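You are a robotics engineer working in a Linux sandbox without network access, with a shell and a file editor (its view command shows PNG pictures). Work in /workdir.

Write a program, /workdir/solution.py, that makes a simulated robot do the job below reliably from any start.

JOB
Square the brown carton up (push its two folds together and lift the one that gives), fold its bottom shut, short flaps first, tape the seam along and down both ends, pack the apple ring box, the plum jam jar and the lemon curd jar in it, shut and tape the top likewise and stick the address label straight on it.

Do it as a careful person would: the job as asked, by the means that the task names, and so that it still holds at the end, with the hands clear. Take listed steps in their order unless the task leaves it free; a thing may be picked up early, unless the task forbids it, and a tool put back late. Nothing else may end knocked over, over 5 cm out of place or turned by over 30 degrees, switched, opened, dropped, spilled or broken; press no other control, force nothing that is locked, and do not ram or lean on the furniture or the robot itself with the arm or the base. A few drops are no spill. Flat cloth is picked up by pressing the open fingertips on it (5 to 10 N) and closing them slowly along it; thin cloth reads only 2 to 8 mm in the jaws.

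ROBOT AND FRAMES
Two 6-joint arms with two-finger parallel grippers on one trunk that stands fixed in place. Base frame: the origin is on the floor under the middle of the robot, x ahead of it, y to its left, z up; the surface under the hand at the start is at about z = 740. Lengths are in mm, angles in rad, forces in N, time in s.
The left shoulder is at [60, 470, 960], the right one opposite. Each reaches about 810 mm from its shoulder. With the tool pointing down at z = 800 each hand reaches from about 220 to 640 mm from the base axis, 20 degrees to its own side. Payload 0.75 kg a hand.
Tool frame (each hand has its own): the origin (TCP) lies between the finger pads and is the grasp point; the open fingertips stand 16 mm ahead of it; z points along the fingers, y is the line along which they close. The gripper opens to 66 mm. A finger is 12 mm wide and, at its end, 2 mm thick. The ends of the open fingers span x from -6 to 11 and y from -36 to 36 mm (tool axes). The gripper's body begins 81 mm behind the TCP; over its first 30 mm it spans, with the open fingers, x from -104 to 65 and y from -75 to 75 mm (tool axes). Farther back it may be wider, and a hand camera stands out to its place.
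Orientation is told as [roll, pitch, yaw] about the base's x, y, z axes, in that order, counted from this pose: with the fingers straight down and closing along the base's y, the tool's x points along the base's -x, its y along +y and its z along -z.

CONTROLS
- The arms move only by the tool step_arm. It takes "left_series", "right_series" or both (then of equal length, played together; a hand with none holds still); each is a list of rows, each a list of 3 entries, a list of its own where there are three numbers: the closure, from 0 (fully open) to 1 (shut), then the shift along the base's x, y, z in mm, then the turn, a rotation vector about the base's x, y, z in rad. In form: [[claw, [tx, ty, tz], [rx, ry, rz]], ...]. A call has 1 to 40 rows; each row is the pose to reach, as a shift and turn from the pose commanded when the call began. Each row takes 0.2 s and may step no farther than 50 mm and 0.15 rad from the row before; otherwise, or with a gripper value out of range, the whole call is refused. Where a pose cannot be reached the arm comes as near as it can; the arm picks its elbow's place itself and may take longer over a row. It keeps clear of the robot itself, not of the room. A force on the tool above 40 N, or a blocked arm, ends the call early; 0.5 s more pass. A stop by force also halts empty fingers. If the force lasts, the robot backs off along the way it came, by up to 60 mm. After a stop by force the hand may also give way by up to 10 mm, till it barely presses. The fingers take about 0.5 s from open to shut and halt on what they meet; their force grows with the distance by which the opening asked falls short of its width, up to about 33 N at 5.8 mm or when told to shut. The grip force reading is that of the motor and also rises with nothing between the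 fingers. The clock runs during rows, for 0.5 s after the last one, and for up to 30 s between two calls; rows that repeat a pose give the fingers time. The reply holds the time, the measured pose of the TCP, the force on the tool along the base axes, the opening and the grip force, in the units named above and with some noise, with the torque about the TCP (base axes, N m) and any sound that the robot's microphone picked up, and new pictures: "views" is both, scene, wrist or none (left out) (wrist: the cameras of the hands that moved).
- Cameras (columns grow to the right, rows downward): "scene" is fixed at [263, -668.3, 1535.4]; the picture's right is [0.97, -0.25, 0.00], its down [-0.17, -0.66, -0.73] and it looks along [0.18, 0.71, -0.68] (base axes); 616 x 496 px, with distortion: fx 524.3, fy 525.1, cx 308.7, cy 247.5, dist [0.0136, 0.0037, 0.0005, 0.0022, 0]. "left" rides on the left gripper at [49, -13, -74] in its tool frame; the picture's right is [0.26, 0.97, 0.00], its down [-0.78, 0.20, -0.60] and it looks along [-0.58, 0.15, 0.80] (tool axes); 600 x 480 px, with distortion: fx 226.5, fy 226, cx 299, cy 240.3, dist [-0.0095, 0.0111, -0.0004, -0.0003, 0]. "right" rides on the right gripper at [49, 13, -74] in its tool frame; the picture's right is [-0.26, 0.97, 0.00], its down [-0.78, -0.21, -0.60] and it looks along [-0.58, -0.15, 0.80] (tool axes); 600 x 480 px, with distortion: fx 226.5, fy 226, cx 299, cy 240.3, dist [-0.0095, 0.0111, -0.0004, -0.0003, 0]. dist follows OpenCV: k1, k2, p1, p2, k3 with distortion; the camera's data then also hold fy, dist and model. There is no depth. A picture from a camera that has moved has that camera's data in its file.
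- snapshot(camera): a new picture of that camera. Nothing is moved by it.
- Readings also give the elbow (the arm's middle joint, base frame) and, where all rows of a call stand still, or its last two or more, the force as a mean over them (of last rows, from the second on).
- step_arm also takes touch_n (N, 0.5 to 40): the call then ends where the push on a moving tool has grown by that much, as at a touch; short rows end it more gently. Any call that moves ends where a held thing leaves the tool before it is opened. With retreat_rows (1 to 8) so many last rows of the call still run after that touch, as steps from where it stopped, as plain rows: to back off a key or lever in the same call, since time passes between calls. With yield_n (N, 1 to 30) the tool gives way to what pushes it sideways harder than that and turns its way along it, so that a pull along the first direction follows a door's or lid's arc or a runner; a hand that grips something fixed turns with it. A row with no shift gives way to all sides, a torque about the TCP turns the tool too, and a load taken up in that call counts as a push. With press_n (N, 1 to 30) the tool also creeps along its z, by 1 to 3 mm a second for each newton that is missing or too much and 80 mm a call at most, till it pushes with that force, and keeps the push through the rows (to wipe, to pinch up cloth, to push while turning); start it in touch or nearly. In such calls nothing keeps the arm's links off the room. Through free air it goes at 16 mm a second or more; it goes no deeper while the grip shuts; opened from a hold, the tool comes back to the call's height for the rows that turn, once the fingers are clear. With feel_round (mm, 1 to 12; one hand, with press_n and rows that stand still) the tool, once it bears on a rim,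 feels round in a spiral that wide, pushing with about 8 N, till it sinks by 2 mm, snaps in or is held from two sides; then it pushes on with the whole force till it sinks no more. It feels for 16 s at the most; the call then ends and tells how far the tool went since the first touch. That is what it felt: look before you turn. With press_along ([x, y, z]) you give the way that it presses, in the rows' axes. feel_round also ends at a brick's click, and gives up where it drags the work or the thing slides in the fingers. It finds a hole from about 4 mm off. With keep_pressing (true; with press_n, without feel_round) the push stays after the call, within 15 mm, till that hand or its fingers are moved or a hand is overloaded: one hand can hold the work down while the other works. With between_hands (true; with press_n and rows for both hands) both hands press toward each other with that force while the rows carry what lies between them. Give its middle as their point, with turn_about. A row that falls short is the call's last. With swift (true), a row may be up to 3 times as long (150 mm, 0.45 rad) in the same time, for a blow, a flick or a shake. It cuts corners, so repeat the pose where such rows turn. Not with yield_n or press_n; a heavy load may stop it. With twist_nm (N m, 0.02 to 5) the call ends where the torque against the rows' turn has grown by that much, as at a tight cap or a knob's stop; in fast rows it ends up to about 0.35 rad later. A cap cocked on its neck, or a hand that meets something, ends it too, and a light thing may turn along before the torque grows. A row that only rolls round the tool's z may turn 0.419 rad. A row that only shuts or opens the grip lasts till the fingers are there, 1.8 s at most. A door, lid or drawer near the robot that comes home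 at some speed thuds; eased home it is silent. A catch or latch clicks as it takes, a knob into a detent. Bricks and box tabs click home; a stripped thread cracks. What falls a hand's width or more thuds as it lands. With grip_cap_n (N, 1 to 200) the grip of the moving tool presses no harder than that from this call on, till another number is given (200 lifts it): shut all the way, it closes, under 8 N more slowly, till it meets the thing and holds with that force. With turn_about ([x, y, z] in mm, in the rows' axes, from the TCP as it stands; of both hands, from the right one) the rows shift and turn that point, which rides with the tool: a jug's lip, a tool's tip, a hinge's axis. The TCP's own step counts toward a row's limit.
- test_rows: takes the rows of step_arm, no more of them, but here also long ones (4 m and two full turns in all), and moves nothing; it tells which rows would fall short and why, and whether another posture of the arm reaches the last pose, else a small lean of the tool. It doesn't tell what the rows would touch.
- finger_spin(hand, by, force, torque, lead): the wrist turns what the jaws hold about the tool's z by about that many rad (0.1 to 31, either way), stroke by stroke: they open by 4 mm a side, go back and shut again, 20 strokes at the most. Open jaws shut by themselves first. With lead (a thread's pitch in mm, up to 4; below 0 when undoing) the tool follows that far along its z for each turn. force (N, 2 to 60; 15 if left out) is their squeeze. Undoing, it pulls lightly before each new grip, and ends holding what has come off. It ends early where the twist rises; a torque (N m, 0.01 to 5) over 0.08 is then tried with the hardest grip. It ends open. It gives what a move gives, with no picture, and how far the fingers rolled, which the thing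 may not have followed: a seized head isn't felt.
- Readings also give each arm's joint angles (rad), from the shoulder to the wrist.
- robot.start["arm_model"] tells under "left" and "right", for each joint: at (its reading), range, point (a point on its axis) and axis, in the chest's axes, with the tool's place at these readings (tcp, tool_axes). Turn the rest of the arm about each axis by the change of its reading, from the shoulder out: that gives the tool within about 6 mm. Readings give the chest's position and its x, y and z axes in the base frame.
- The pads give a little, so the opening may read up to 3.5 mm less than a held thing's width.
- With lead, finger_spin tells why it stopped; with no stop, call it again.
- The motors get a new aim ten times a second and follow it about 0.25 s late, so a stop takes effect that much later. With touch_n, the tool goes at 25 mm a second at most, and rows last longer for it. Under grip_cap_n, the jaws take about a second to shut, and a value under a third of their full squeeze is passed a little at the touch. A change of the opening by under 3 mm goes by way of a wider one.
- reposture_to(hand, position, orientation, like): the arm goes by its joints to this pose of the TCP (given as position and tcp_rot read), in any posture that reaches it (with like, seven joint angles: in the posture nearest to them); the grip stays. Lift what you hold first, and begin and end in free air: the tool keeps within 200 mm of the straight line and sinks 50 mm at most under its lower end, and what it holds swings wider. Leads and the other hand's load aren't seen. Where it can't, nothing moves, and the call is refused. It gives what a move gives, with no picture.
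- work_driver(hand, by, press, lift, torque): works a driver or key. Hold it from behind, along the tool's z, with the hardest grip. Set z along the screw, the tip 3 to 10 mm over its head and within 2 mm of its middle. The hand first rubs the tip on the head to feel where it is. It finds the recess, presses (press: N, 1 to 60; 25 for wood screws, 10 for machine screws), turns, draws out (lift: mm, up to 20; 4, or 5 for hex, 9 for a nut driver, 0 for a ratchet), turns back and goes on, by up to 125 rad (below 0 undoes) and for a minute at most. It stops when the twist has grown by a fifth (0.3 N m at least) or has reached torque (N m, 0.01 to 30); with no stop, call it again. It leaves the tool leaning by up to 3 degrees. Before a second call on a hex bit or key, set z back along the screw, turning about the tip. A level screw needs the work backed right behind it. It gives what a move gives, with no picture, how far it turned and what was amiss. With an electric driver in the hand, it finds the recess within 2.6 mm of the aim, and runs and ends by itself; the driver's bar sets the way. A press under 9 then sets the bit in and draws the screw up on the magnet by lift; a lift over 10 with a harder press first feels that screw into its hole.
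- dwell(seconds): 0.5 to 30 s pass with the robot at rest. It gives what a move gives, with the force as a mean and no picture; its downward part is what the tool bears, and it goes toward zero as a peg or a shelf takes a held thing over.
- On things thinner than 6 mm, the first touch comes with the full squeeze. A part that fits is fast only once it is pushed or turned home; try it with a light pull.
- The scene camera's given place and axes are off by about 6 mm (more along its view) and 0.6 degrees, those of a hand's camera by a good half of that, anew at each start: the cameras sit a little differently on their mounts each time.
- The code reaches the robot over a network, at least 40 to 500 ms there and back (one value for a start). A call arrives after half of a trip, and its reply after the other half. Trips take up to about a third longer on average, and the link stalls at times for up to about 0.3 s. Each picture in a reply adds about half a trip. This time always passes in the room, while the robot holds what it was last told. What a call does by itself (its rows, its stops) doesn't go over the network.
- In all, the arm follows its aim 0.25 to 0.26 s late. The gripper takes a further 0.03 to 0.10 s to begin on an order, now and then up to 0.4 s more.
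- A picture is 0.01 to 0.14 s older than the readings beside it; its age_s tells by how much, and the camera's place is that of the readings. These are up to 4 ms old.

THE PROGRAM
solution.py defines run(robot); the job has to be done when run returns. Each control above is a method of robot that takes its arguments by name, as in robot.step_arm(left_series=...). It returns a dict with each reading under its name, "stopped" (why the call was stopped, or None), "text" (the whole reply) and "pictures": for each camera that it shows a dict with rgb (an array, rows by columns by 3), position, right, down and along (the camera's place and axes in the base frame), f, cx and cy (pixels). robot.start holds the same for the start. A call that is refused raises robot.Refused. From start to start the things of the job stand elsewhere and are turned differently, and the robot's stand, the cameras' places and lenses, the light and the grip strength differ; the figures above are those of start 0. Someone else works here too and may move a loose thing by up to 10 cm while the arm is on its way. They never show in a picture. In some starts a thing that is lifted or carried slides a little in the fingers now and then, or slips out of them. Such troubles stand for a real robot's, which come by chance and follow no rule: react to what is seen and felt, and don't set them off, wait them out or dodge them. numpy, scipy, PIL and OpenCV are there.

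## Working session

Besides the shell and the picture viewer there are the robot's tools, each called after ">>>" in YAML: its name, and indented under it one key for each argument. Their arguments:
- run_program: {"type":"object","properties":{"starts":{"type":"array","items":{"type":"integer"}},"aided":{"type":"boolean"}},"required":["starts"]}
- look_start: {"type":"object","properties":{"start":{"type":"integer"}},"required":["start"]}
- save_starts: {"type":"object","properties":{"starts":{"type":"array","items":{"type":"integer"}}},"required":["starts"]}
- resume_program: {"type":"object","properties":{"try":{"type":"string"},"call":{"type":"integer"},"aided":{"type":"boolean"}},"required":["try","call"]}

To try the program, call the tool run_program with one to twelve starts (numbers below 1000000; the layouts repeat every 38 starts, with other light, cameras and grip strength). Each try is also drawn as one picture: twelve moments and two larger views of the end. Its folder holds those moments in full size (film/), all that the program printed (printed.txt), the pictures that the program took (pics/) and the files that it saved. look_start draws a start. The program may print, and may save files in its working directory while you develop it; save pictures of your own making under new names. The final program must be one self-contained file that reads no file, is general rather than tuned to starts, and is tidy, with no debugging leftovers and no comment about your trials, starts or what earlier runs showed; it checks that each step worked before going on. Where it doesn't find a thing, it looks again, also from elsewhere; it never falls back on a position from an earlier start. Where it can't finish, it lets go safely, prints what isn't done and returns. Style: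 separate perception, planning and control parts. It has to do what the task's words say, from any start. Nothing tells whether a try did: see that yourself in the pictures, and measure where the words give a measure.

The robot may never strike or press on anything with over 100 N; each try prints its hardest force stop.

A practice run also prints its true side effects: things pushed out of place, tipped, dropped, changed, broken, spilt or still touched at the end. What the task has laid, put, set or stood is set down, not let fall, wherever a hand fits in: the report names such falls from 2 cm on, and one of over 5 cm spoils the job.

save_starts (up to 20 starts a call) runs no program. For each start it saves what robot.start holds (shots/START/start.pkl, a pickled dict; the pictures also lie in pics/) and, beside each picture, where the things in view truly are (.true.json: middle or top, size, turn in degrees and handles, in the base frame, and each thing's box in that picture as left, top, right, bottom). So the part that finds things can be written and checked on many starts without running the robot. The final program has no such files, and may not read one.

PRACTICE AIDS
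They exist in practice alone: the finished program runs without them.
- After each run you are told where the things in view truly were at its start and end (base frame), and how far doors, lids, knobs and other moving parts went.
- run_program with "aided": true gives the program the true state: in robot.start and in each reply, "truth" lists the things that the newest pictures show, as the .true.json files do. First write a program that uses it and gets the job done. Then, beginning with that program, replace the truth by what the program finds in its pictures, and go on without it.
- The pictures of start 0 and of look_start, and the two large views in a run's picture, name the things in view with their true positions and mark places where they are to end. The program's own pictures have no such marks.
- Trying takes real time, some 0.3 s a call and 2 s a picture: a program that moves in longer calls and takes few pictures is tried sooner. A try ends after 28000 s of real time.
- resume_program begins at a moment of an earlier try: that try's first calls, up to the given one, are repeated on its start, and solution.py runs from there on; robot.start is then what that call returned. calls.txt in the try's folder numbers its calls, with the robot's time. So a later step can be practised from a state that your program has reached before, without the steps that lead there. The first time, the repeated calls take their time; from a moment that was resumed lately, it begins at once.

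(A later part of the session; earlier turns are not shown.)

View /workdir/tmp/a.png

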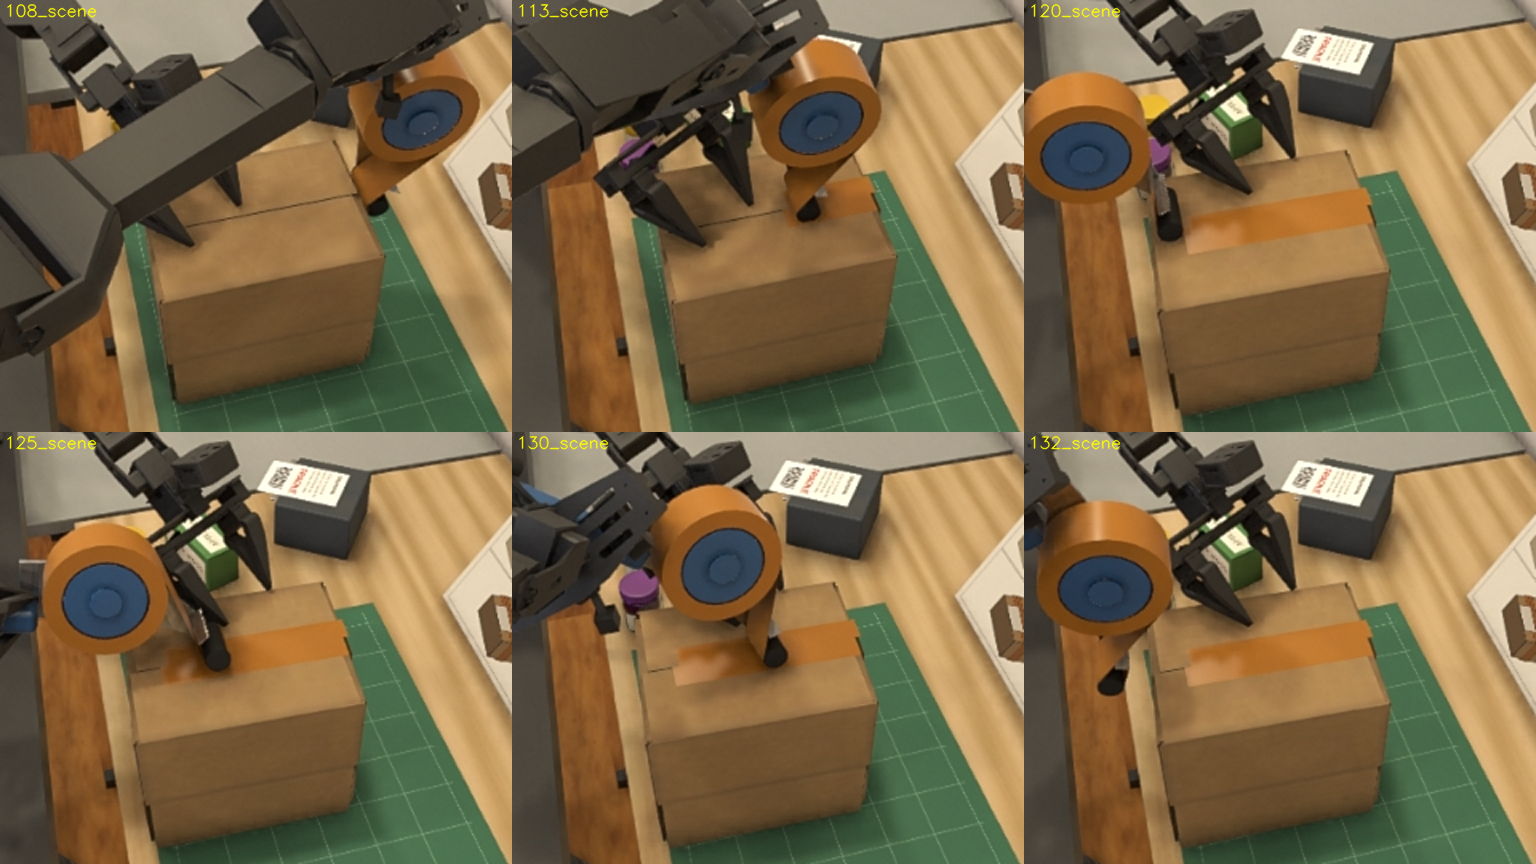

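```bash
cd /workdir; wc -l dev/*.py; cat dev/job.py
```

```text
   24 dev/base0.py
   90 dev/cal.py
   28 dev/cal2.py
   24 dev/cal3.py
   14 dev/cal4.py
   14 dev/e1.py
   15 dev/e10.py
   15 dev/e11.py
   19 dev/e2.py
   10 dev/e3.py
   16 dev/e4.py
   30 dev/e5.py
   22 dev/e6.py
   14 dev/e7.py
   31 dev/e8.py
   19 dev/e9.py
   26 dev/fake.py
   12 dev/gun.py
   13 dev/gv.py
    6 dev/je.py
  139 dev/job.py
   50 dev/kin.py
  162 dev/lib.py
   39 dev/plan.py
   30 dev/sq_ok.py
   13 dev/sv.py
   23 dev/vis.py
  898 total
from lib import *
def lean(a,t): t=np.radians(t); return tool(a*np.sin(t)-Z*np.cos(t),y=np.cross(Z,a))
def st(b,t):
    T=b.T; b.log('#%d'%b.n,t,'L',b.tp('left').round(),b.force('left').round(),'R',b.tp('right').round(),b.force('right').round(),'th',T['left wall']['now'],T['brown carton']['centre'],T['brown carton']['yaw'],T['brown carton']['tilt'])
def qs(b): b.log('   q',*[np.degrees(b.qd[h]).round() for h in H])
ROOM=[slab(0,900,-900,600,742),slab(-300,200,-600,600,835),slab(250,700,30,400,815),slab(300,680,-600,-400,800),slab(660,900,-400,100,850),slab(700,900,-400,100,1005)]
def square(b,spot):
    def th(): return b.T['left wall']['now']
    for n,dz in enumerate((0,1.5,-1.5,3,0)):
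        o,u,v=b.frame(); o[2]=742
        def dirn(a): return u*np.cos(np.radians(a))+Z*np.sin(np.radians(a))
        L=o-u*105; Rf=o+u*265; zr=8.9+dz-2.1
        if n==0: b.go(left=[tip(L-u*16+Z*150,lean(u,10),.4)],right=[tip(Rf+u*16+Z*150,lean(-u,20),.4)],hold=3)
        b.go(left=tip(L-u*14+Z*20,lean(u,15)),right=tip(Rf+u*12+Z*20,lean(-u,40)),fl=0*u,fr=0*u,hold=2)
        a=tip(Rf+u*8+Z*zr,lean(-u,40))
        b.go(left=tip(L-u*6-Z*4,lean(u,15)),right=a,step=6); settle(b,right=a)
        b.go(left=tip(L-u*3-Z*4,lean(u,15)),right=(b.aim('right')[0]-u*6,),fl=u*6,fr=-u*8,least=4,step=6)
        for ph,f in ((4,12),(8,16),(12,19)):
            b.go(right=tip(L+dirn(ph)*372+Z*zr,lean(-u,40)),fl=u*f*.7,fr=-dirn(ph)*f,step=8); st(b,'p%d'%ph)
            if th()>5: break
        if th()>5 or b.fake: break
        b.go(right=tip(Rf+u*2+Z*(zr+2),lean(-u,40)),fl=u*5,fr=-u*7,step=8)
    else: return
    o,u,v=b.frame(); o[2]=742; piv=o+u*105
    def hold(piv,u,a,ph,f,tl,tr,**k):
        def dirn(a): return u*np.cos(np.radians(a))+Z*np.sin(np.radians(a))
        l=piv+210*dirn(180-ph); r=piv+160*dirn(a-ph); d=unit(l-r)
        b.go(left=tip(l+d*5,lean(u,tl)),right=tip(r-d*4+Z*1,lean(-u,tr)),fl=-d*f,fr=d*f,step=10,**k); st(b,'a%d/%d'%(a,ph))
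    for k in ((35,3,10,15,40),(50,10,9,18,35),(70,27,7,23,35),(100,43,6,42,38),(135,58,8,58,46)): hold(piv,u,*k)
    u1=-Y; p1=V(spot[0],spot[1]+80,742)
    hold(piv+Z*20,u,135,58,8,58,46); hold(p1+Z*20,u1,135,58,8,58,46); hold(p1,u1,135,58,8,58,46,views='scene')
    for k in ((125,68,3,60,52),(110,75,2,60,55),(100,78,0,60,55)): hold(p1,u1,*k)
    b.go(right=[(b.aim('right')[0]-Y*35,)],step=10); st(b,'drop')
    b.go(left=[(b.aim('left')[0]+Y*35+Z*15,)],right=[(b.aim('right')[0]-Y*10+Z*60,)],step=10,views='scene'); st(b,'lying')
def clamp(c,phi,gap,t=65):
    G=Ry(phi-90); return dict(left=tip(c+Y*gap[0],G@lean(-Y,t)),right=tip(c-Y*gap[1],G@lean(Y,t)))
def turn(b,c0,c1,lift,body,open0=(20,20),t1=65,f=7):
    """c0,c1: clamp centre before and after"""
    k=clamp(c0+Z*40,0,(80+open0[0]+15,80+open0[1]+15))
    for h in H: b.move(h,k[h],ROOM+[body],flip=True,g=.1)
    b.go(**clamp(c0,0,(80+open0[0],80+open0[1])),step=15)
    b.go(**clamp(c0,0,(82,82)),step=8); st(b,'near')
    b.go(**clamp(c0,0,(82,82)),fl=-Y*f,fr=Y*f,least=4,views='scene'); st(b,'clamped')
    top=max(c0[2],c1[2])+lift
    W=[clamp(V(c0[0],c0[1],top),0,(82,82))]+[clamp(V(*(c0+(c1-c0)*a/90)[:2],top),a,(82,82),65+(t1-65)*a/90) for a in range(10,91,10)]
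    b.go(**{h:[w[h] for w in W] for h in H},step=12,views='scene'); st(b,'turned'); qs(b)
    b.go(**clamp(c1,90,(82,82),t1),step=6); st(b,'down')
    b.go(**clamp(c1,90,(82,82),t1),fl=0*Y,fr=0*Y,least=3)
    b.go(**clamp(c1,90,(110,110),t1),step=8,views='scene'); st(b,'free')
def arc(e,hinge,r,a,off=4): a=np.radians(a); return hinge+r*(Z*np.cos(a)+e*np.sin(a))-off*(e*np.cos(a)-Z*np.sin(a))
FLAT=V(1,1,0)
def close(b,c):
    """c: middle of the rim (long flaps' hinge height)"""
    body=box(c-Z*49,(220,170,260))
    RL=lean(Rz(-25)@X,56); RR=Rx(10)@lean(-Y,0)
    hn=c-X*107-Z*4+Y*8; hf=c+X*107-Z*4-Y*6
    def near(a,r=55): return tip(arc(X,hn,r,a),RL)
    def far(a): return tip(arc(-X,hf,71,a)-X*33-RR[:,0]*2.75,RR)
    b.move('left',tip(hn-X*35+Z*60,RL),ROOM+[body],g=1)
    b.move('right',tip(far(0)[0]+X*15+Z*30,RR),ROOM+[body],g=0,flip=False)
    b.go(left=(near(0)[0]-X*8,RL),right=(far(0)[0]+X*12,RR),step=8)
    t=follow(b,left=[near(0)],right=[far(0)],tag='0')
    follow(b,t,left=[near(a) for a in(12,28,44,60)],right=[far(a) for a in(10,22,34,46)],fl=X*3,fr=-X*3,tag='s')
    follow(b,t,left=[near(a) for a in(74,84)],right=[far(a) for a in(54,60)],fl=-Z*4,fr=-Z*2-X,tag='s')
    follow(b,t,right=[far(a) for a in(75,88,95)],fr=-Z*5,tag='s',views='scene'); st(b,'')
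    b.go(left=(b.aim('left')[0]+Z*35-X*30,),right=(b.aim('right')[0],),fl=0*Z,fr=-Z*8,step=8); b.carton('held'); st(b,'')
def longs(b,c):
    body=box(c-Z*49,(220,170,260)); t={h:np.zeros(3) for h in H}
    R2=lean(-Y,48)@Rz(-90); up=R2[:,1]*np.sign(R2[2,1]); hl=c+Y*82-X*8
    def lf(a,r,s): return tip(arc(-Y,hl-Y*s,r,a)-up*34-R2[:,0]*2.75,R2,0)
    b.go(left=(b.aim('left')[0]+Z*40-X*70,))
    b.go(right=(b.aim('right')[0]-Y*14,),step=8)
    b.move('left',(lf(0,68,0)[0]+Y*30+Z*20,R2),ROOM+[body],g=0,flip=False,margin=15)
    follow(b,t,left=[lf(*k) for k in((0,68,0),(15,66,4),(32,64,10),(48,62,16),(62,58,20))],fl=-Y*2-Z*4,tag='l',views='scene'); st(b,'')
    b.go(right=[(b.aim('right')[0]+Z*20-Y*15,),(b.aim('right')[0]+Z*100-Y*25,)],left=[(lf(*k)[0]+t['left'],R2) for k in((68,55,21),(74,51,22),(80,47,23),(86,44,24))],fl=-Z*8,fr=0*Z,step=6); b.carton('right off')
    b.go(left=(lf(90,44,24)[0]+t['left']*FLAT,R2),fl=-Z*16,least=3); st(b,'press')
    R3=lean(Y,35); hr=c-Y*(82+24)+X*0
    def rf(a,s=0): return tip(arc(Y,hr+Y*s,66,a),R3)
    b.move('right',tip(hr-Y*35+Z*70,R3),ROOM+[body],g=.4,flip=False)
    follow(b,t,right=[rf(*k) for k in((0,0),(15,3),(30,5),(45,5),(60,5))],fr=Y*3-Z*2,tag='r',cap=15)
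    follow(b,t,right=[rf(a,5) for a in(75,88)],fr=-Z*6,tag='b',views='scene',cap=15); st(b,'')
def top(b):
    if b.fake: return V(410,-130,919),X,Y
    T=b.T['brown carton']; e=Rz(T['yaw'])@X; e=e*np.sign(e[0]); n=np.cross(Z,e)
    return V(*(np.array(T['centre'])-n*81.5)[:2],T['centre'][2]+48),e,n
def takeover(b):
    c,e,n=top(b); R=lean(Rz(40)@-n,53); p=c-e*52-n*4+Z*8
    b.go(left=(b.aim('left')[0]+Z*75+Y*25,),fl=0*Z,step=12); b.carton('left off')
    b.go(left=tip(p+n*45+Z*85,R,0)); b.carton('turned')
    t=follow(b,left=[tip(p+n*a+Z*z,R) for a,z in((28,56),(12,28),(0,5))],fl=-Z*3,tag='h')
    b.go(left=tip(p+t['left']*FLAT-Z*4,R),fl=-Z*22,least=3); st(b,'press')
    b.go(right=(b.aim('right')[0]+Z*80-Y*40,),fr=0*Z,step=12,views='scene'); b.carton('right off')
def getgun(b):
    from gun import graspT
    h='right'; c,e,n=top(b); body=box(c-Z*89,(220,170,180))
    c=V(487,-477,769); G=Rz(19); g=graspT(); p,R=c+G@g[0],G@g[1]
    b.move(h,(p+Z*70,R),ROOM+[body],g=.3,flip=False)
    b.go(right=(p+Z*6,R),step=10); settle(b,right=(p,R),tol=1); b.snap(h); b.go(right=(None,None,1),hold=4); st(b,'grip')
    b.load[h]=(.3,g[1].T@(V(30,-5,0)-g[0]))
    b.go(right=(p+Z*60,R),step=8); b.go(right=(p+Z*200,R),step=20)
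    P=[(34,9,0,58),(139,-52,0,30),(100,-35,0,30),(-130,-16,0,22),(-90,-16,0,22)]
    b.mem['at']={h:g[1].T@(V(139,-52,0)-g[0])}
    b.mem['held']={h:np.array([[*(g[1].T@(V(*k[:3])-g[0])),k[3]] for k in P])}
def tape(b,F=10,W=6.5):
    from gun import graspT,gunR,gtool,roller
    h='right'; g=graspT(); g=(g[0]+V(3,-2,0),g[1]); c,e,n=top(b); c=c+Z*2; body=box(c-Z*89,(220,170,180)); t=np.zeros(3)
    def go(x,z,al,nrm=None,f=0,drag=0,**k):
        N=0*Z if nrm is None else e*np.sin(np.radians(nrm))+Z*np.cos(np.radians(nrm)); D=np.cross(N,n); G=gunR(-e,al)
        ext=N*f-D*drag; a=G@unit(V(36,180,0)); flex=.55*ext+2.9*a*(a@ext); P=c+e*x+Z*z
        b.go(right=gtool(P+t-flex,G,g),fr=-ext,**{'step':5,'turn':.06,**k})
        r=roller(b,g)[0]+flex; E=P-r; t[:]=np.clip(t+.7*(E-N*(N@E) if nrm in(None,0,90,-90) else n*(n@E)),-15,15); r=r-c
        T=b.T['blue tape gun']; s_=unit(Rz(0)@(np.array(T['centre'])-T['handles'][0])); s_=ex(n*np.radians(11.2))@s_; tr=np.array(T['centre'])+139*s_-52*np.cross(-n,s_)-c
        b.log('#%d %d,%d rol %s true %s t %s F %s M %.2f'%(b.n,x,z,V(r@e,r@n,r[2]).round(),V(tr@e,tr@n,tr[2]).round(),t.round(),b.force(h).round(),b.o['right_moment']@n),b.T['back wall']['centre'],b.T['front bottom flap']['now'],b.o['right_finger_gap'])
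    if np.linalg.norm(roller(b,g)[0]-c-e*145)>60: b.move(h,gtool(c+e*145+Z*30,gunR(-e,-14),g),ROOM+[body],flip=False)
    go(135,-45,-12,step=10); go(126,-45,-12); go(120.5,-45,-12,90,W,least=4,hold=3)
    go(120.5,-25,-12,90,W,2); go(120.5,-2,-12,90,W,2,views='scene')
    go(117,9,-13,60,W,2,least=3); go(110,13,-14,30,7,2,least=3); go(100,12,-15,0,F,2,least=3); go(65,12,-20,0,F,2); go(25,12,-24,0,F,2,views='scene')
    p,R=b.aim('left')
    b.go(left=(p+Z*30,R),fl=0*Z,least=2); b.go(left=(p+Z*30+n*62+e*45,R),step=15); b.go(left=(p+n*62+e*45,R),fl=-Z*20,step=8); st(b,'moved')
    go(-25,12,-32,0,F,2); go(-70,12,-42,0,9,2); go(-104,12,-52,0,8,2,views='scene')
    go(-114,10.5,-55,-30,8,2,least=3); go(-119,5,-57,-60,8,2,least=3); go(-120.5,-6,-58,-90,7,2,least=3); go(-120.5,-28,-58,-90,7,2); go(-120.5,-50,-58,-90,7,2,views='scene')
    for al in(-48,-40,-32,-24): go(-120.5-max(0,al+41)*.45,-50,al,-90,6)
    b.snap('scene'); go(-165,-50,-24); go(-165,40,-24,step=10,views='scene')
def run(robot):
    b=Bot(robot); b.fake=not hasattr(robot,'reposture_to'); spot=V(395,-115,742)
    def stage(n,f):
        if b.mem.get('stage',0)<n: b.log('== stage',n,'after call',b.n); b.mem['stage']=n-1; f(); b.mem['stage']=n; b.keep()
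    stage(1,lambda:square(b,spot))
    stage(2,lambda:turn(b,spot+V(-20,0,145),spot+V(40,0,143),45,box(spot+V(0,35,105),(256,230,210)),open0=(50,20)))
    stage(3,lambda:close(b,top(b)[0]))
    stage(4,lambda:longs(b,top(b)[0]))
    stage(5,lambda:takeover(b))
    stage(6,lambda:getgun(b))
    stage(7,lambda:tape(b))
if __name__=='__main__':
    from fake import Fake
    os.chdir('/workdir/tmp'); s=pickle.load(open('/workdir/shots/0/start.pkl','rb')); s['truth']=json.load(open('/workdir/shots/0/pics/000_scene.true.json'))['things']+[dict(name='blue tape gun',centre=[0,0,0],handles=[[1,1,1]])]
    try: run(Fake(s))
    finally: print(os.popen('grep -E " q |route" log.txt; tail -n 2 log.txt').read())
```

```bash
cd /workdir; cat dev/lib.py dev/kin.py dev/gun.py dev/plan.py
```

```text
import sys,json,pickle,os,time,cv2,re
from plan import *
np.set_printoptions(precision=1,suppress=True,linewidth=200)
H=('left','right'); Z=V(0,0,1); X=V(1,0,0); Y=V(0,1,0)
BAND=np.radians(V(.08,.66,.40,.18,.2,.15)); SOFT=np.radians(V(.95,.17,.12,.7,.6,2.0))
def tip(p,R,*g): return (np.asarray(p,float)-R[:,2]*16,R)+g
def grav(h,q,load=None):
    def U(q):
        p,R,e,w=fk(h,q,True); u=0.8*(.67*e)[2]+0.32*(e+.35*(w-e))[2]+0.41*(e+.85*(w-e))[2]+0.115*(w+R[:,2]*45)[2]+0.6*(w+R@V(-12,0,105))[2]
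        return 9.81e-3*(u+(load[0]*(p+R@load[1])[2] if load else 0))
    u=U(q); return -np.array([(U(q+d)-u)/1e-5 for d in np.eye(6)*1e-5])
def torque(h,q,F,at=V(0,0,16)):
    def P(q): p,R=fk(h,q); return p+R@at
    p=P(q); return np.array([(P(q+d)-p)@F/1e-5 for d in np.eye(6)*1e-5])*1e-3
def iknear(h,p,R,q0):
    c=[q for q in(ik(h,p,R),ik(h,p,R,True)) if q is not None]
    return min(c,key=lambda q:np.abs(q-q0).sum()) if c else None
class Bot:
    def __init__(s,robot,cal='/workdir/dev/cal_start0.pkl',state=None):
        s.r=robot; s.o=robot.start; s.n=0; s.cal=pickle.load(open(cal,'rb'))
        s.g={h:float(np.clip(1-s.o[h+'_finger_gap']/66,0,1)) for h in H}; s.load={h:None for h in H}
        s.push={h:np.zeros(3) for h in H}; s.dir={h:np.zeros(6) for h in H}; s.qd={h:s.q(h) for h in H}
        s.c={h:fk(h,s.q(h)-SOFT*grav(h,s.q(h))) for h in H}
        s.f=open('log.txt','w'); s.T={}; s.hist=[]; s.t0=time.time(); s.mem={}
        if s.o['time']>0:
            import glob
            best=(8,None,None)
            for f in sorted(glob.glob('/workdir/runs/*/state.pkl'))[::-1][:14]:
                for k,x in pickle.load(open(f,'rb')).items():
                    e=np.abs(V(*k[1:])-np.r_[s.o['left_position'],s.o['right_position']]).max()+abs(k[0]-s.o['time'])/(1+.01*s.o['time'])
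                    if e<best[0]: best=(e,f,x)
            if best[1]: s.c,s.g,s.dir,s.qd,s.load,s.n,s.T,s.mem,s.push=pickle.loads(best[2]); s.log('state from',best[1][14:],s.n,'%.1f'%best[0])
            else: s.log('NO STATE')
        s.st={}; s.take(s.o)
    def log(s,*a): print(*a,file=s.f,flush=True)
    def keep(s):
        s.st[(s.o['time'],*s.o['left_position'],*s.o['right_position'])]=pickle.dumps((s.c,s.g,s.dir,s.qd,s.load,s.n,s.T,s.mem,s.push)); pickle.dump(s.st,open('state.pkl','wb'))
    def take(s,o):
        s.o=o
        ex_=[l for l in o.get('text','').split('\n') if l and not l.startswith(('left','right','time','chest','pictures','truth','stop','taken'))]
        if ex_: s.log('   txt #%d'%s.n,' | '.join(ex_)[:300])
        for t in o.get('truth') or []: s.T[t['name'].replace('brown carton ','')]=t
        s.hist.append({k:v for k,v in o.items() if k not in('pictures',)}|{'n':s.n,'cams':{c:{k:v for k,v in p.items() if k!='rgb'} for c,p in (o.get('pictures') or {}).items()},'cmd':dict(s.c),'true':{h:s.pose(h) for h in H}})
        pickle.dump(s.hist,open('hist.pkl','wb')); s.keep()
    def q(s,h): return iknear(h,np.array(s.o[h+'_position'],float),rpy(s.o[h+'_tcp_rot']),np.delete(s.o[h+'_joint angles'],2))
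    def true(s,h,q): p,R=fk(h,q+np.radians(s.cal[h][:6])); return p+s.cal[h][6:9],R
    def joints(s,h,p,R,near):
        q=iknear(h,p-s.cal[h][6:9],R,near); return None if q is None else q-np.radians(s.cal[h][:6])
    def pose(s,h): return s.true(h,s.q(h))
    def aim(s,h): return s.true(h,s.qd[h])
    def force(s,h): return np.array(s.o[h+'_wrist_force'])
    def rows(s,h,way,step,turn):
        q=s.qd[h]; p,R=s.aim(h); g=s.g[h]; out=[]
        for w in way:
            if isinstance(w,np.ndarray):
                n=1
                while True:
                    P=[fk(h,q+(w-q)*i/n) for i in range(n+1)]
                    if all(np.linalg.norm(a[0]-e[0])<step and np.linalg.norm(rv(a[1]@e[1].T))<turn for a,e in zip(P,P[1:])): break
                    n+=1
                out+=[(q+(w-q)*(i+1)/n,g) for i in range(n)]; q=w; p,R=s.true(h,q); continue
            p1=p if w[0] is None else np.asarray(w[0],float); R1=R if len(w)<2 or w[1] is None else w[1]; g1=g if len(w)<3 else w[2]
            d=p1-p; v=rv(R1@R.T); n=max(1,int(np.ceil(max(np.linalg.norm(d)/step,np.linalg.norm(v)/turn)-1e-6)))
            for i in range(n):
                q1=s.joints(h,p+d*(i+1)/n,ex(v*(i+1)/n)@R,q)
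                if not ok(q1): raise RuntimeError('unreach %s %s %s'%(h,p+d*(i+1)/n,q1))
                q=q1; out.append((q,g1))
            p,R,g=p1,R1,g1
        return out
    def J(s,h,p,R,flip=False):
        q=ik(h,np.asarray(p,float)-s.cal[h][6:9],R,flip)
        if not ok(q): raise RuntimeError('unreach J %s %s %s'%(h,p,q))
        return q-np.radians(s.cal[h][:6])
    def go(s,left=None,right=None,step=30,turn=0.1,hold=1,views=None,tag=None,fl=None,fr=None,least=1,**kw):
        W={h:(w if isinstance(w,list) else [w]) for h,w in(('left',left),('right',right)) if w is not None}
        Rw={h:s.rows(h,w,step,turn) for h,w in W.items()}
        m=max(least,*map(len,Rw.values())); n=m+hold; C={}; F1={'left':fl,'right':fr}
        for h in Rw:
            Rw[h]+=[Rw[h][-1]]*(n-len(Rw[h])); d=s.dir[h]; q0=s.qd[h]; C[h]=[]
            for i,(q,g) in enumerate(Rw[h]):
                f=s.push[h] if F1[h] is None else s.push[h]+(F1[h]-s.push[h])*min(1,(i+1)/m)
                d=np.clip(d+(q-q0)/np.radians(.12),-1,1); q0=q
                C[h].append((fk(h,q+BAND*d+SOFT*(torque(h,q,f,s.mem.get('at',{}).get(h,V(0,0,16)))-grav(h,q,s.load[h]))),g,q,d,f))
        i=0
        while i<n:
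            P={h:(C[h][i-1][0] if i else s.c[h],C[h][i][0]) for h in Rw}
            if any(np.linalg.norm(a[0]-e[0])>48 or np.linalg.norm(rv(e[1]@a[1].T))>.145 for a,e in P.values()):
                for h,(a,e) in P.items(): C[h].insert(i,(((a[0]+e[0])/2,ex(rv(e[1]@a[1].T)/2)@a[1]),*C[h][i][1:]))
                n+=1
            else: i+=1
        for k in range(0,n,40):
            a={h+'_series':[[float(g),[float(x) for x in p-s.c[h][0]],[float(x) for x in rv(R@s.c[h][1].T)]] for (p,R),g,*_ in C[h][k:k+40]] for h in Rw}
            if views and k+40>=n: a['views']=views
            s.o=o=s.r.step_arm(**a,**kw); s.n+=1
            m=re.search(r'row (\d+)',o['stopped'] or ''); i=int(m.group(1))-1 if m else -1
            for h in Rw: s.c[h],s.g[h],s.qd[h],s.dir[h],s.push[h]=C[h][k:k+40][i]
            if o['stopped']:
                s.log('   STOP #%d'%s.n,o['stopped'][:130])
                for h in Rw: s.lost(h)
            elif 'press_n' in kw or 'yield_n' in kw:
                for h in Rw: s.lost(h)
            s.take(o)
            if o['stopped']: break
        s.say(tag,Rw)
        return s.o
    def shape(s,h,g=None):
        B=hand_balls(h,66*(1-(s.g[h] if g is None else g))); x=s.mem.get('held',{}).get(h)
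        return B if x is None else np.vstack([B,x])
    def path(s,h,goal,boxes,flip=None,g=None,oq=None,margin=25):
        "joint route to a true pose (p,R); flip None = nearest branch"
        off=np.radians(s.cal[h][:6]); q0=s.qd[h]+off; oh=H[1-H.index(h)]
        C=[q for q in(ik(h,goal[0]-s.cal[h][6:9],goal[1],f) for f in((False,True) if flip is None else (flip,))) if ok(q)]
        if not C: raise RuntimeError('unreach path %s %s'%(h,goal[0]))
        q1=min(C,key=lambda q:np.linalg.norm((q-q0)*WEIGHT))
        P,r=balls(oh,(s.qd[oh] if oq is None else oq)+np.radians(s.cal[oh][:6]),s.shape(oh))
        boxes=[(c-s.cal[h][6:9],a,R) for c,a,R in boxes]
        W=route(h,q0,q1,s.shape(h,g),boxes,(P[0],r),margin)
        s.log('   route',h,len(W),np.degrees(q1).round(),'clr',clearance(h,q1,s.shape(h,g),boxes,(P[0],r)).round())
        return ([] if g is None else [(None,None,g)])+[q-off for q in W]
    def move(s,h,goal,boxes,flip=None,g=None,margin=25,**k): return s.go(**{h:s.path(h,goal,boxes,flip,g,margin=margin)},**{'step':36,'turn':.12,**k})
    def lost(s,h):
        s.qd[h]=q=s.q(h); s.c[h]=fk(h,q); s.push[h]=np.zeros(3)
    def sync(s,h):
        q=s.q(h); c=fk(h,q-SOFT*grav(h,q,s.load[h]))
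        o=s.r.reposture_to(hand=h,position=[float(x) for x in c[0]],orientation=[float(x) for x in Rot.from_matrix(c[1]@R0).as_euler('xyz')],like=[float(x) for x in np.insert(q,2,0)])
        s.n+=1; s.c[h]=c; s.qd[h]=q; s.dir[h]=np.zeros(6); s.take(o)
    def say(s,tag,hs=H):
        if tag is None: return
        for h in hs:
            p,R=s.pose(h); a=s.aim(h); s.log('#%d %s'%(s.n,tag),h[0],p,'e',p-a[0],np.degrees(rv(R@a[1].T)).round(0).astype(int),'F',s.force(h).round(0).astype(int),'gap',s.o[h+'_finger_gap'])
    def snap(s,cam):
        o=s.r.snapshot(camera=cam); s.n+=1; s.take({**s.o,**o}); return o
    def wait(s,t): o=s.r.dwell(seconds=t); s.n+=1; s.take(o)
    def tp(s,h): p,R=s.pose(h); return p+R[:,2]*16
    def frame(s):
        o=np.array(s.T['brown carton']['centre']); u=np.array(s.T['right wall']['pivot'])-o; u=unit(V(u[0],u[1],0)); return o,u,V(-u[1],u[0],0)
    def carton(s,tag=''):
        T=s.T; c=T.get('brown carton',{}); cur={t['name'][13:] for t in s.o.get('truth') or []}
        s.log('   ',tag,'C',[int(x) for x in c.get('centre')],int(c.get('yaw')),c.get('tilt'),' '.join('%s%s%.0f'%(''.join(w[0] for w in k.split()[:-1])+('W' if 'wall' in k else ''),'=' if k in cur else '~',t['now']) for k,t in sorted(T.items()) if 'now' in t and k!='back wall' and (abs(t['now'])>2 or 'wall' in k)))
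    def thing(s,n):
        t=s.T.get(n,{}); s.log('    ',n,t.get('centre'),t.get('yaw'),t.get('tilt'),t.get('size'),t.get('handles'))
def variant():
    f='/workdir/tmp/counter'; n=int(open(f).read()) if os.path.exists(f) else 0
    open(f,'w').write(str(n+1)); return n
def settle(b,n=2,tol=.6,**aims):
    for _ in range(n):
        W={}
        for h,(p,R,*g) in aims.items():
            e=b.pose(h)[0]-p
            if np.abs(e).max()>tol: W[h]=(b.aim(h)[0]-e,R)
        if not W: return
        b.go(**W,hold=1)

def follow(b,trim=None,mask=V(1,1,1),gain=.8,cap=25,tag=None,views=None,**k):
    """waypoints of both hands, one call each; position errors are integrated into trim"""
    P={h:k.pop(h) for h in H if h in k}; trim={h:np.zeros(3) for h in H} if trim is None else trim; n=len(next(iter(P.values())))
    for i in range(n):
        b.go(**{h:(P[h][i][0]+trim[h],*P[h][i][1:]) for h in P},views=views if i==n-1 else None,**{'step':8,**k})
        E={h:P[h][i][0]+P[h][i][1][:,2]*16-b.tp(h) for h in P}
        for h in P: trim[h]=np.clip(trim[h]+gain*mask*E[h],-cap,cap)
        if tag: b.carton('%s %s'%(tag,' '.join('%s e%s t%s'%(h[0],E[h].round().astype(int),trim[h].round().astype(int)) for h in P)))
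    return trim
import numpy as np
from scipy.spatial.transform import Rotation as Rot
R0=np.diag([-1.,1,-1])
def rpy(r): return Rot.from_euler('xyz',r).as_matrix()@R0
def rv(R): return Rot.from_matrix(R).as_rotvec()
def ex(v): return Rot.from_rotvec(np.asarray(v,float)).as_matrix()
def Rz(a): return ex([0,0,np.radians(a)])
def Ry(a): return ex([0,np.radians(a),0])
def Rx(a): return ex([np.radians(a),0,0])
def unit(v): v=np.asarray(v,float); return v/np.linalg.norm(v)
def V(*a): return np.array(a,float)
def tool(z,y=None,x=None):
    z=unit(z)
    if y is not None:
        y=np.asarray(y,float); y=unit(y-z*(y@z)); x=np.cross(y,z)
    else:
        x=np.asarray(x,float); x=unit(x-z*(x@z)); y=np.cross(z,x)
    return np.column_stack([x,y,z])
SH={'left':V(60,470,960),'right':V(60,-470,960)}
LO=V(-3.054,-1.815,0.035,-3.054,-1.833,-3.054); HI=V(3.054,1.222,3.107,3.054,2.199,3.054)
def _rz(a): c,s=np.cos(a),np.sin(a); return np.array([[c,-s,0],[s,c,0],[0,0,1]])
def _ry(a): c,s=np.cos(a),np.sin(a); return np.array([[c,0,s],[0,1,0],[-s,0,c]])
def fk(h,q,full=False):
    s=-1 if h=='left' else 1
    A=_rz(s*q[0])@_ry(q[1]); e=SH[h]+A@V(60,0,300)
    B=A@_ry(q[2]); w=e+B@V(0,0,300)
    C=B@_rz(s*q[3])@_ry(q[4])@_rz(s*q[5])
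    p=w+C@V(0,0,200)
    return (p,C,e,w) if full else (p,C)
def ik(h,p,R,flip=False):
    s=-1 if h=='left' else 1
    w=p-R[:,2]*200-SH[h]; az=np.arctan2(w[1],w[0]); r=np.hypot(w[0],w[1]); d=np.linalg.norm(w)
    L1=np.hypot(60,300); a0=np.arctan2(60,300)
    c=(d*d-L1*L1-300*300)/(2*L1*300)
    if abs(c)>1: return None
    b=np.arccos(c); q2=b+a0
    q1=np.arctan2(r,w[2])-np.arctan2(300*np.sin(b),L1+300*np.cos(b))-a0
    M=(_rz(az)@_ry(q1+q2)).T@R
    t=np.arccos(np.clip(M[2,2],-1,1)); u=np.arctan2(M[1,2],M[0,2]); v=np.arctan2(M[2,1],-M[2,0])
    if flip: t=-t; u=u-np.sign(u)*np.pi; v=v-np.sign(v)*np.pi
    return V(s*az,q1,q2,s*u,t,s*v)
def ok(q): return q is not None and (q>LO).all() and (q<HI).all()
CAM={'left':(V(49,-13,-74),np.column_stack([V(.26,.97,0),V(-.78,.2,-.6),V(-.58,.15,.8)])),
     'right':(V(49,13,-74),np.column_stack([V(-.26,.97,0),V(-.78,-.21,-.6),V(-.58,-.15,.8)]))}
def ortho(M): U,_,Vt=np.linalg.svd(M); return U@Vt
CAM={h:(c,ortho(M)) for h,(c,M) in CAM.items()}
def lookat(h,c,t,down):
    a=unit(np.asarray(t,float)-c); d=np.asarray(down,float); d=unit(d-a*(d@a)); r=np.cross(d,a)
    R=np.column_stack([r,d,a])@CAM[h][1].T
    return np.asarray(c,float)-R@CAM[h][0],R
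from lib import *
ROLLER=V(139,-52,0)
def gunframe(b):
    t=b.T['blue tape gun']; return np.array(t['centre']),Rz(t['yaw'])
def graspT(s=-41,tau=45,w=-6):
    a=np.radians(tau); return V(s,-16,w),tool(V(np.sin(a),0,-np.cos(a)),y=-Y)
def gunR(d,al):
    w=np.cross(Z,d); n=-Z; s=ex(-w*np.radians(al))@n
    return np.column_stack([s,np.cross(w,s),w])
def gtool(c,G,g): return (c+G@(g[0]-ROLLER),G@g[1])
def roller(b,g,h='right'):
    p,R=b.pose(h); G=R@g[1].T; return p+G@(ROLLER-g[0]),G
from kin import *
def _rot(axis,a):
    c,s=np.cos(a),np.sin(a); M=np.zeros((len(a),3,3)); i,j=(0,1) if axis==2 else (2,0)
    M[:,axis,axis]=1; M[:,i,i]=c; M[:,j,j]=c; M[:,i,j]=-s; M[:,j,i]=s; return M
def hand_balls(h,gap):
    g=gap/2; m=-1 if h=='left' else 1
    B=[(0,0,-180,30),(0,0,-140,30),(0,0,-100,30),(-80,0,-120,33),(-45,0,-118,20),(52,13*m,-79,19)]
    for s in(1,-1): B+=[(0,58*s,-93,25),(0,30*s,-93,25),(0,(g+10)*s,-55,26),(1,(g+7)*s,-27,18),(2,(g+4)*s,-6,11),(2.7,(g+1)*s,10,6.5)]
    return np.array(B,float)
def balls(h,Q,hand):
    Q=np.atleast_2d(Q); s=-1 if h=='left' else 1
    A=_rot(2,s*Q[:,0])@_rot(1,Q[:,1]); e=SH[h]+A@V(60,0,300); B=A@_rot(1,Q[:,2]); w=e+B[:,:,2]*300
    C=B@_rot(2,s*Q[:,3])@_rot(1,Q[:,4])@_rot(2,s*Q[:,5]); p=w+C[:,:,2]*200
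    k=np.linspace(0,1,7)[None,:,None]; arm=np.concatenate([e[:,None]+k*(w-e)[:,None],SH[h]+k[:,3:6]*(e-SH[h])[:,None]],1)
    return np.concatenate([arm,p[:,None]+np.einsum('nij,kj->nki',C,hand[:,:3])],1),np.r_[np.full(10,38.),hand[:,3]]
def box(c,size,yaw=0): return np.asarray(c,float),np.asarray(size,float)/2,Rz(yaw)
def slab(x0,x1,y0,y1,z1): return box(V(x0+x1,y0+y1,z1)/2,V(x1-x0,y1-y0,z1))
def clearance(h,Q,hand,boxes,other=None):
    P,r=balls(h,Q,hand); d=np.full(len(P),1e3)
    for c,half,R in boxes:
        e=np.abs((P-c)@R)-half; d=np.minimum(d,(np.linalg.norm(np.maximum(e,0),axis=2)+np.minimum(e.max(2),0)-r).min(1))
    if other is not None: d=np.minimum(d,(np.linalg.norm(P[:,:,None]-other[0],axis=3)-r[:,None]-other[1]-10).min((1,2)))
    return d
WEIGHT=V(500,450,350,200,200,110)
def route(h,q0,q1,hand,boxes,other=None,margin=25):
    m0,m1=np.minimum(clearance(h,np.array([q0,q1]),hand,boxes,other)-1,margin)
    def free(a,b):
        Q=np.linspace(a,b,2+int(np.linalg.norm((b-a)*WEIGHT)/12))
        need=np.minimum(margin,np.minimum(m0+.12*np.linalg.norm((Q-q0)*WEIGHT,axis=1),m1+.12*np.linalg.norm((Q-q1)*WEIGHT,axis=1)))
        return (clearance(h,Q,hand,boxes,other)>=need).all()
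    if free(q0,q1): return [q1]
    rng=np.random.default_rng(0); cost=lambda W:sum(np.linalg.norm((a-b)*WEIGHT) for a,b in zip(W,W[1:]))
    for spread in(60,120,200,300):
        N=np.array([q0+(q1-q0)*t for t in rng.choice([0,0,.25,.5,.75,1,1],160)])+rng.normal(size=(160,6))*spread/WEIGHT
        N=N[((N>LO+.15)&(N<HI-.15)).all(1)]; N=N[clearance(h,N,hand,boxes,other)>margin]
        A=[q for q in N if free(q0,q)]; B=[q for q in N if free(q,q1)]
        for W in sorted(([q0,a,b,q1] for a in A for b in B),key=cost)[:150]:
            if free(W[1],W[2]): return W[2:] if W[1] is W[2] else W[1:]
    raise RuntimeError('no route')
```

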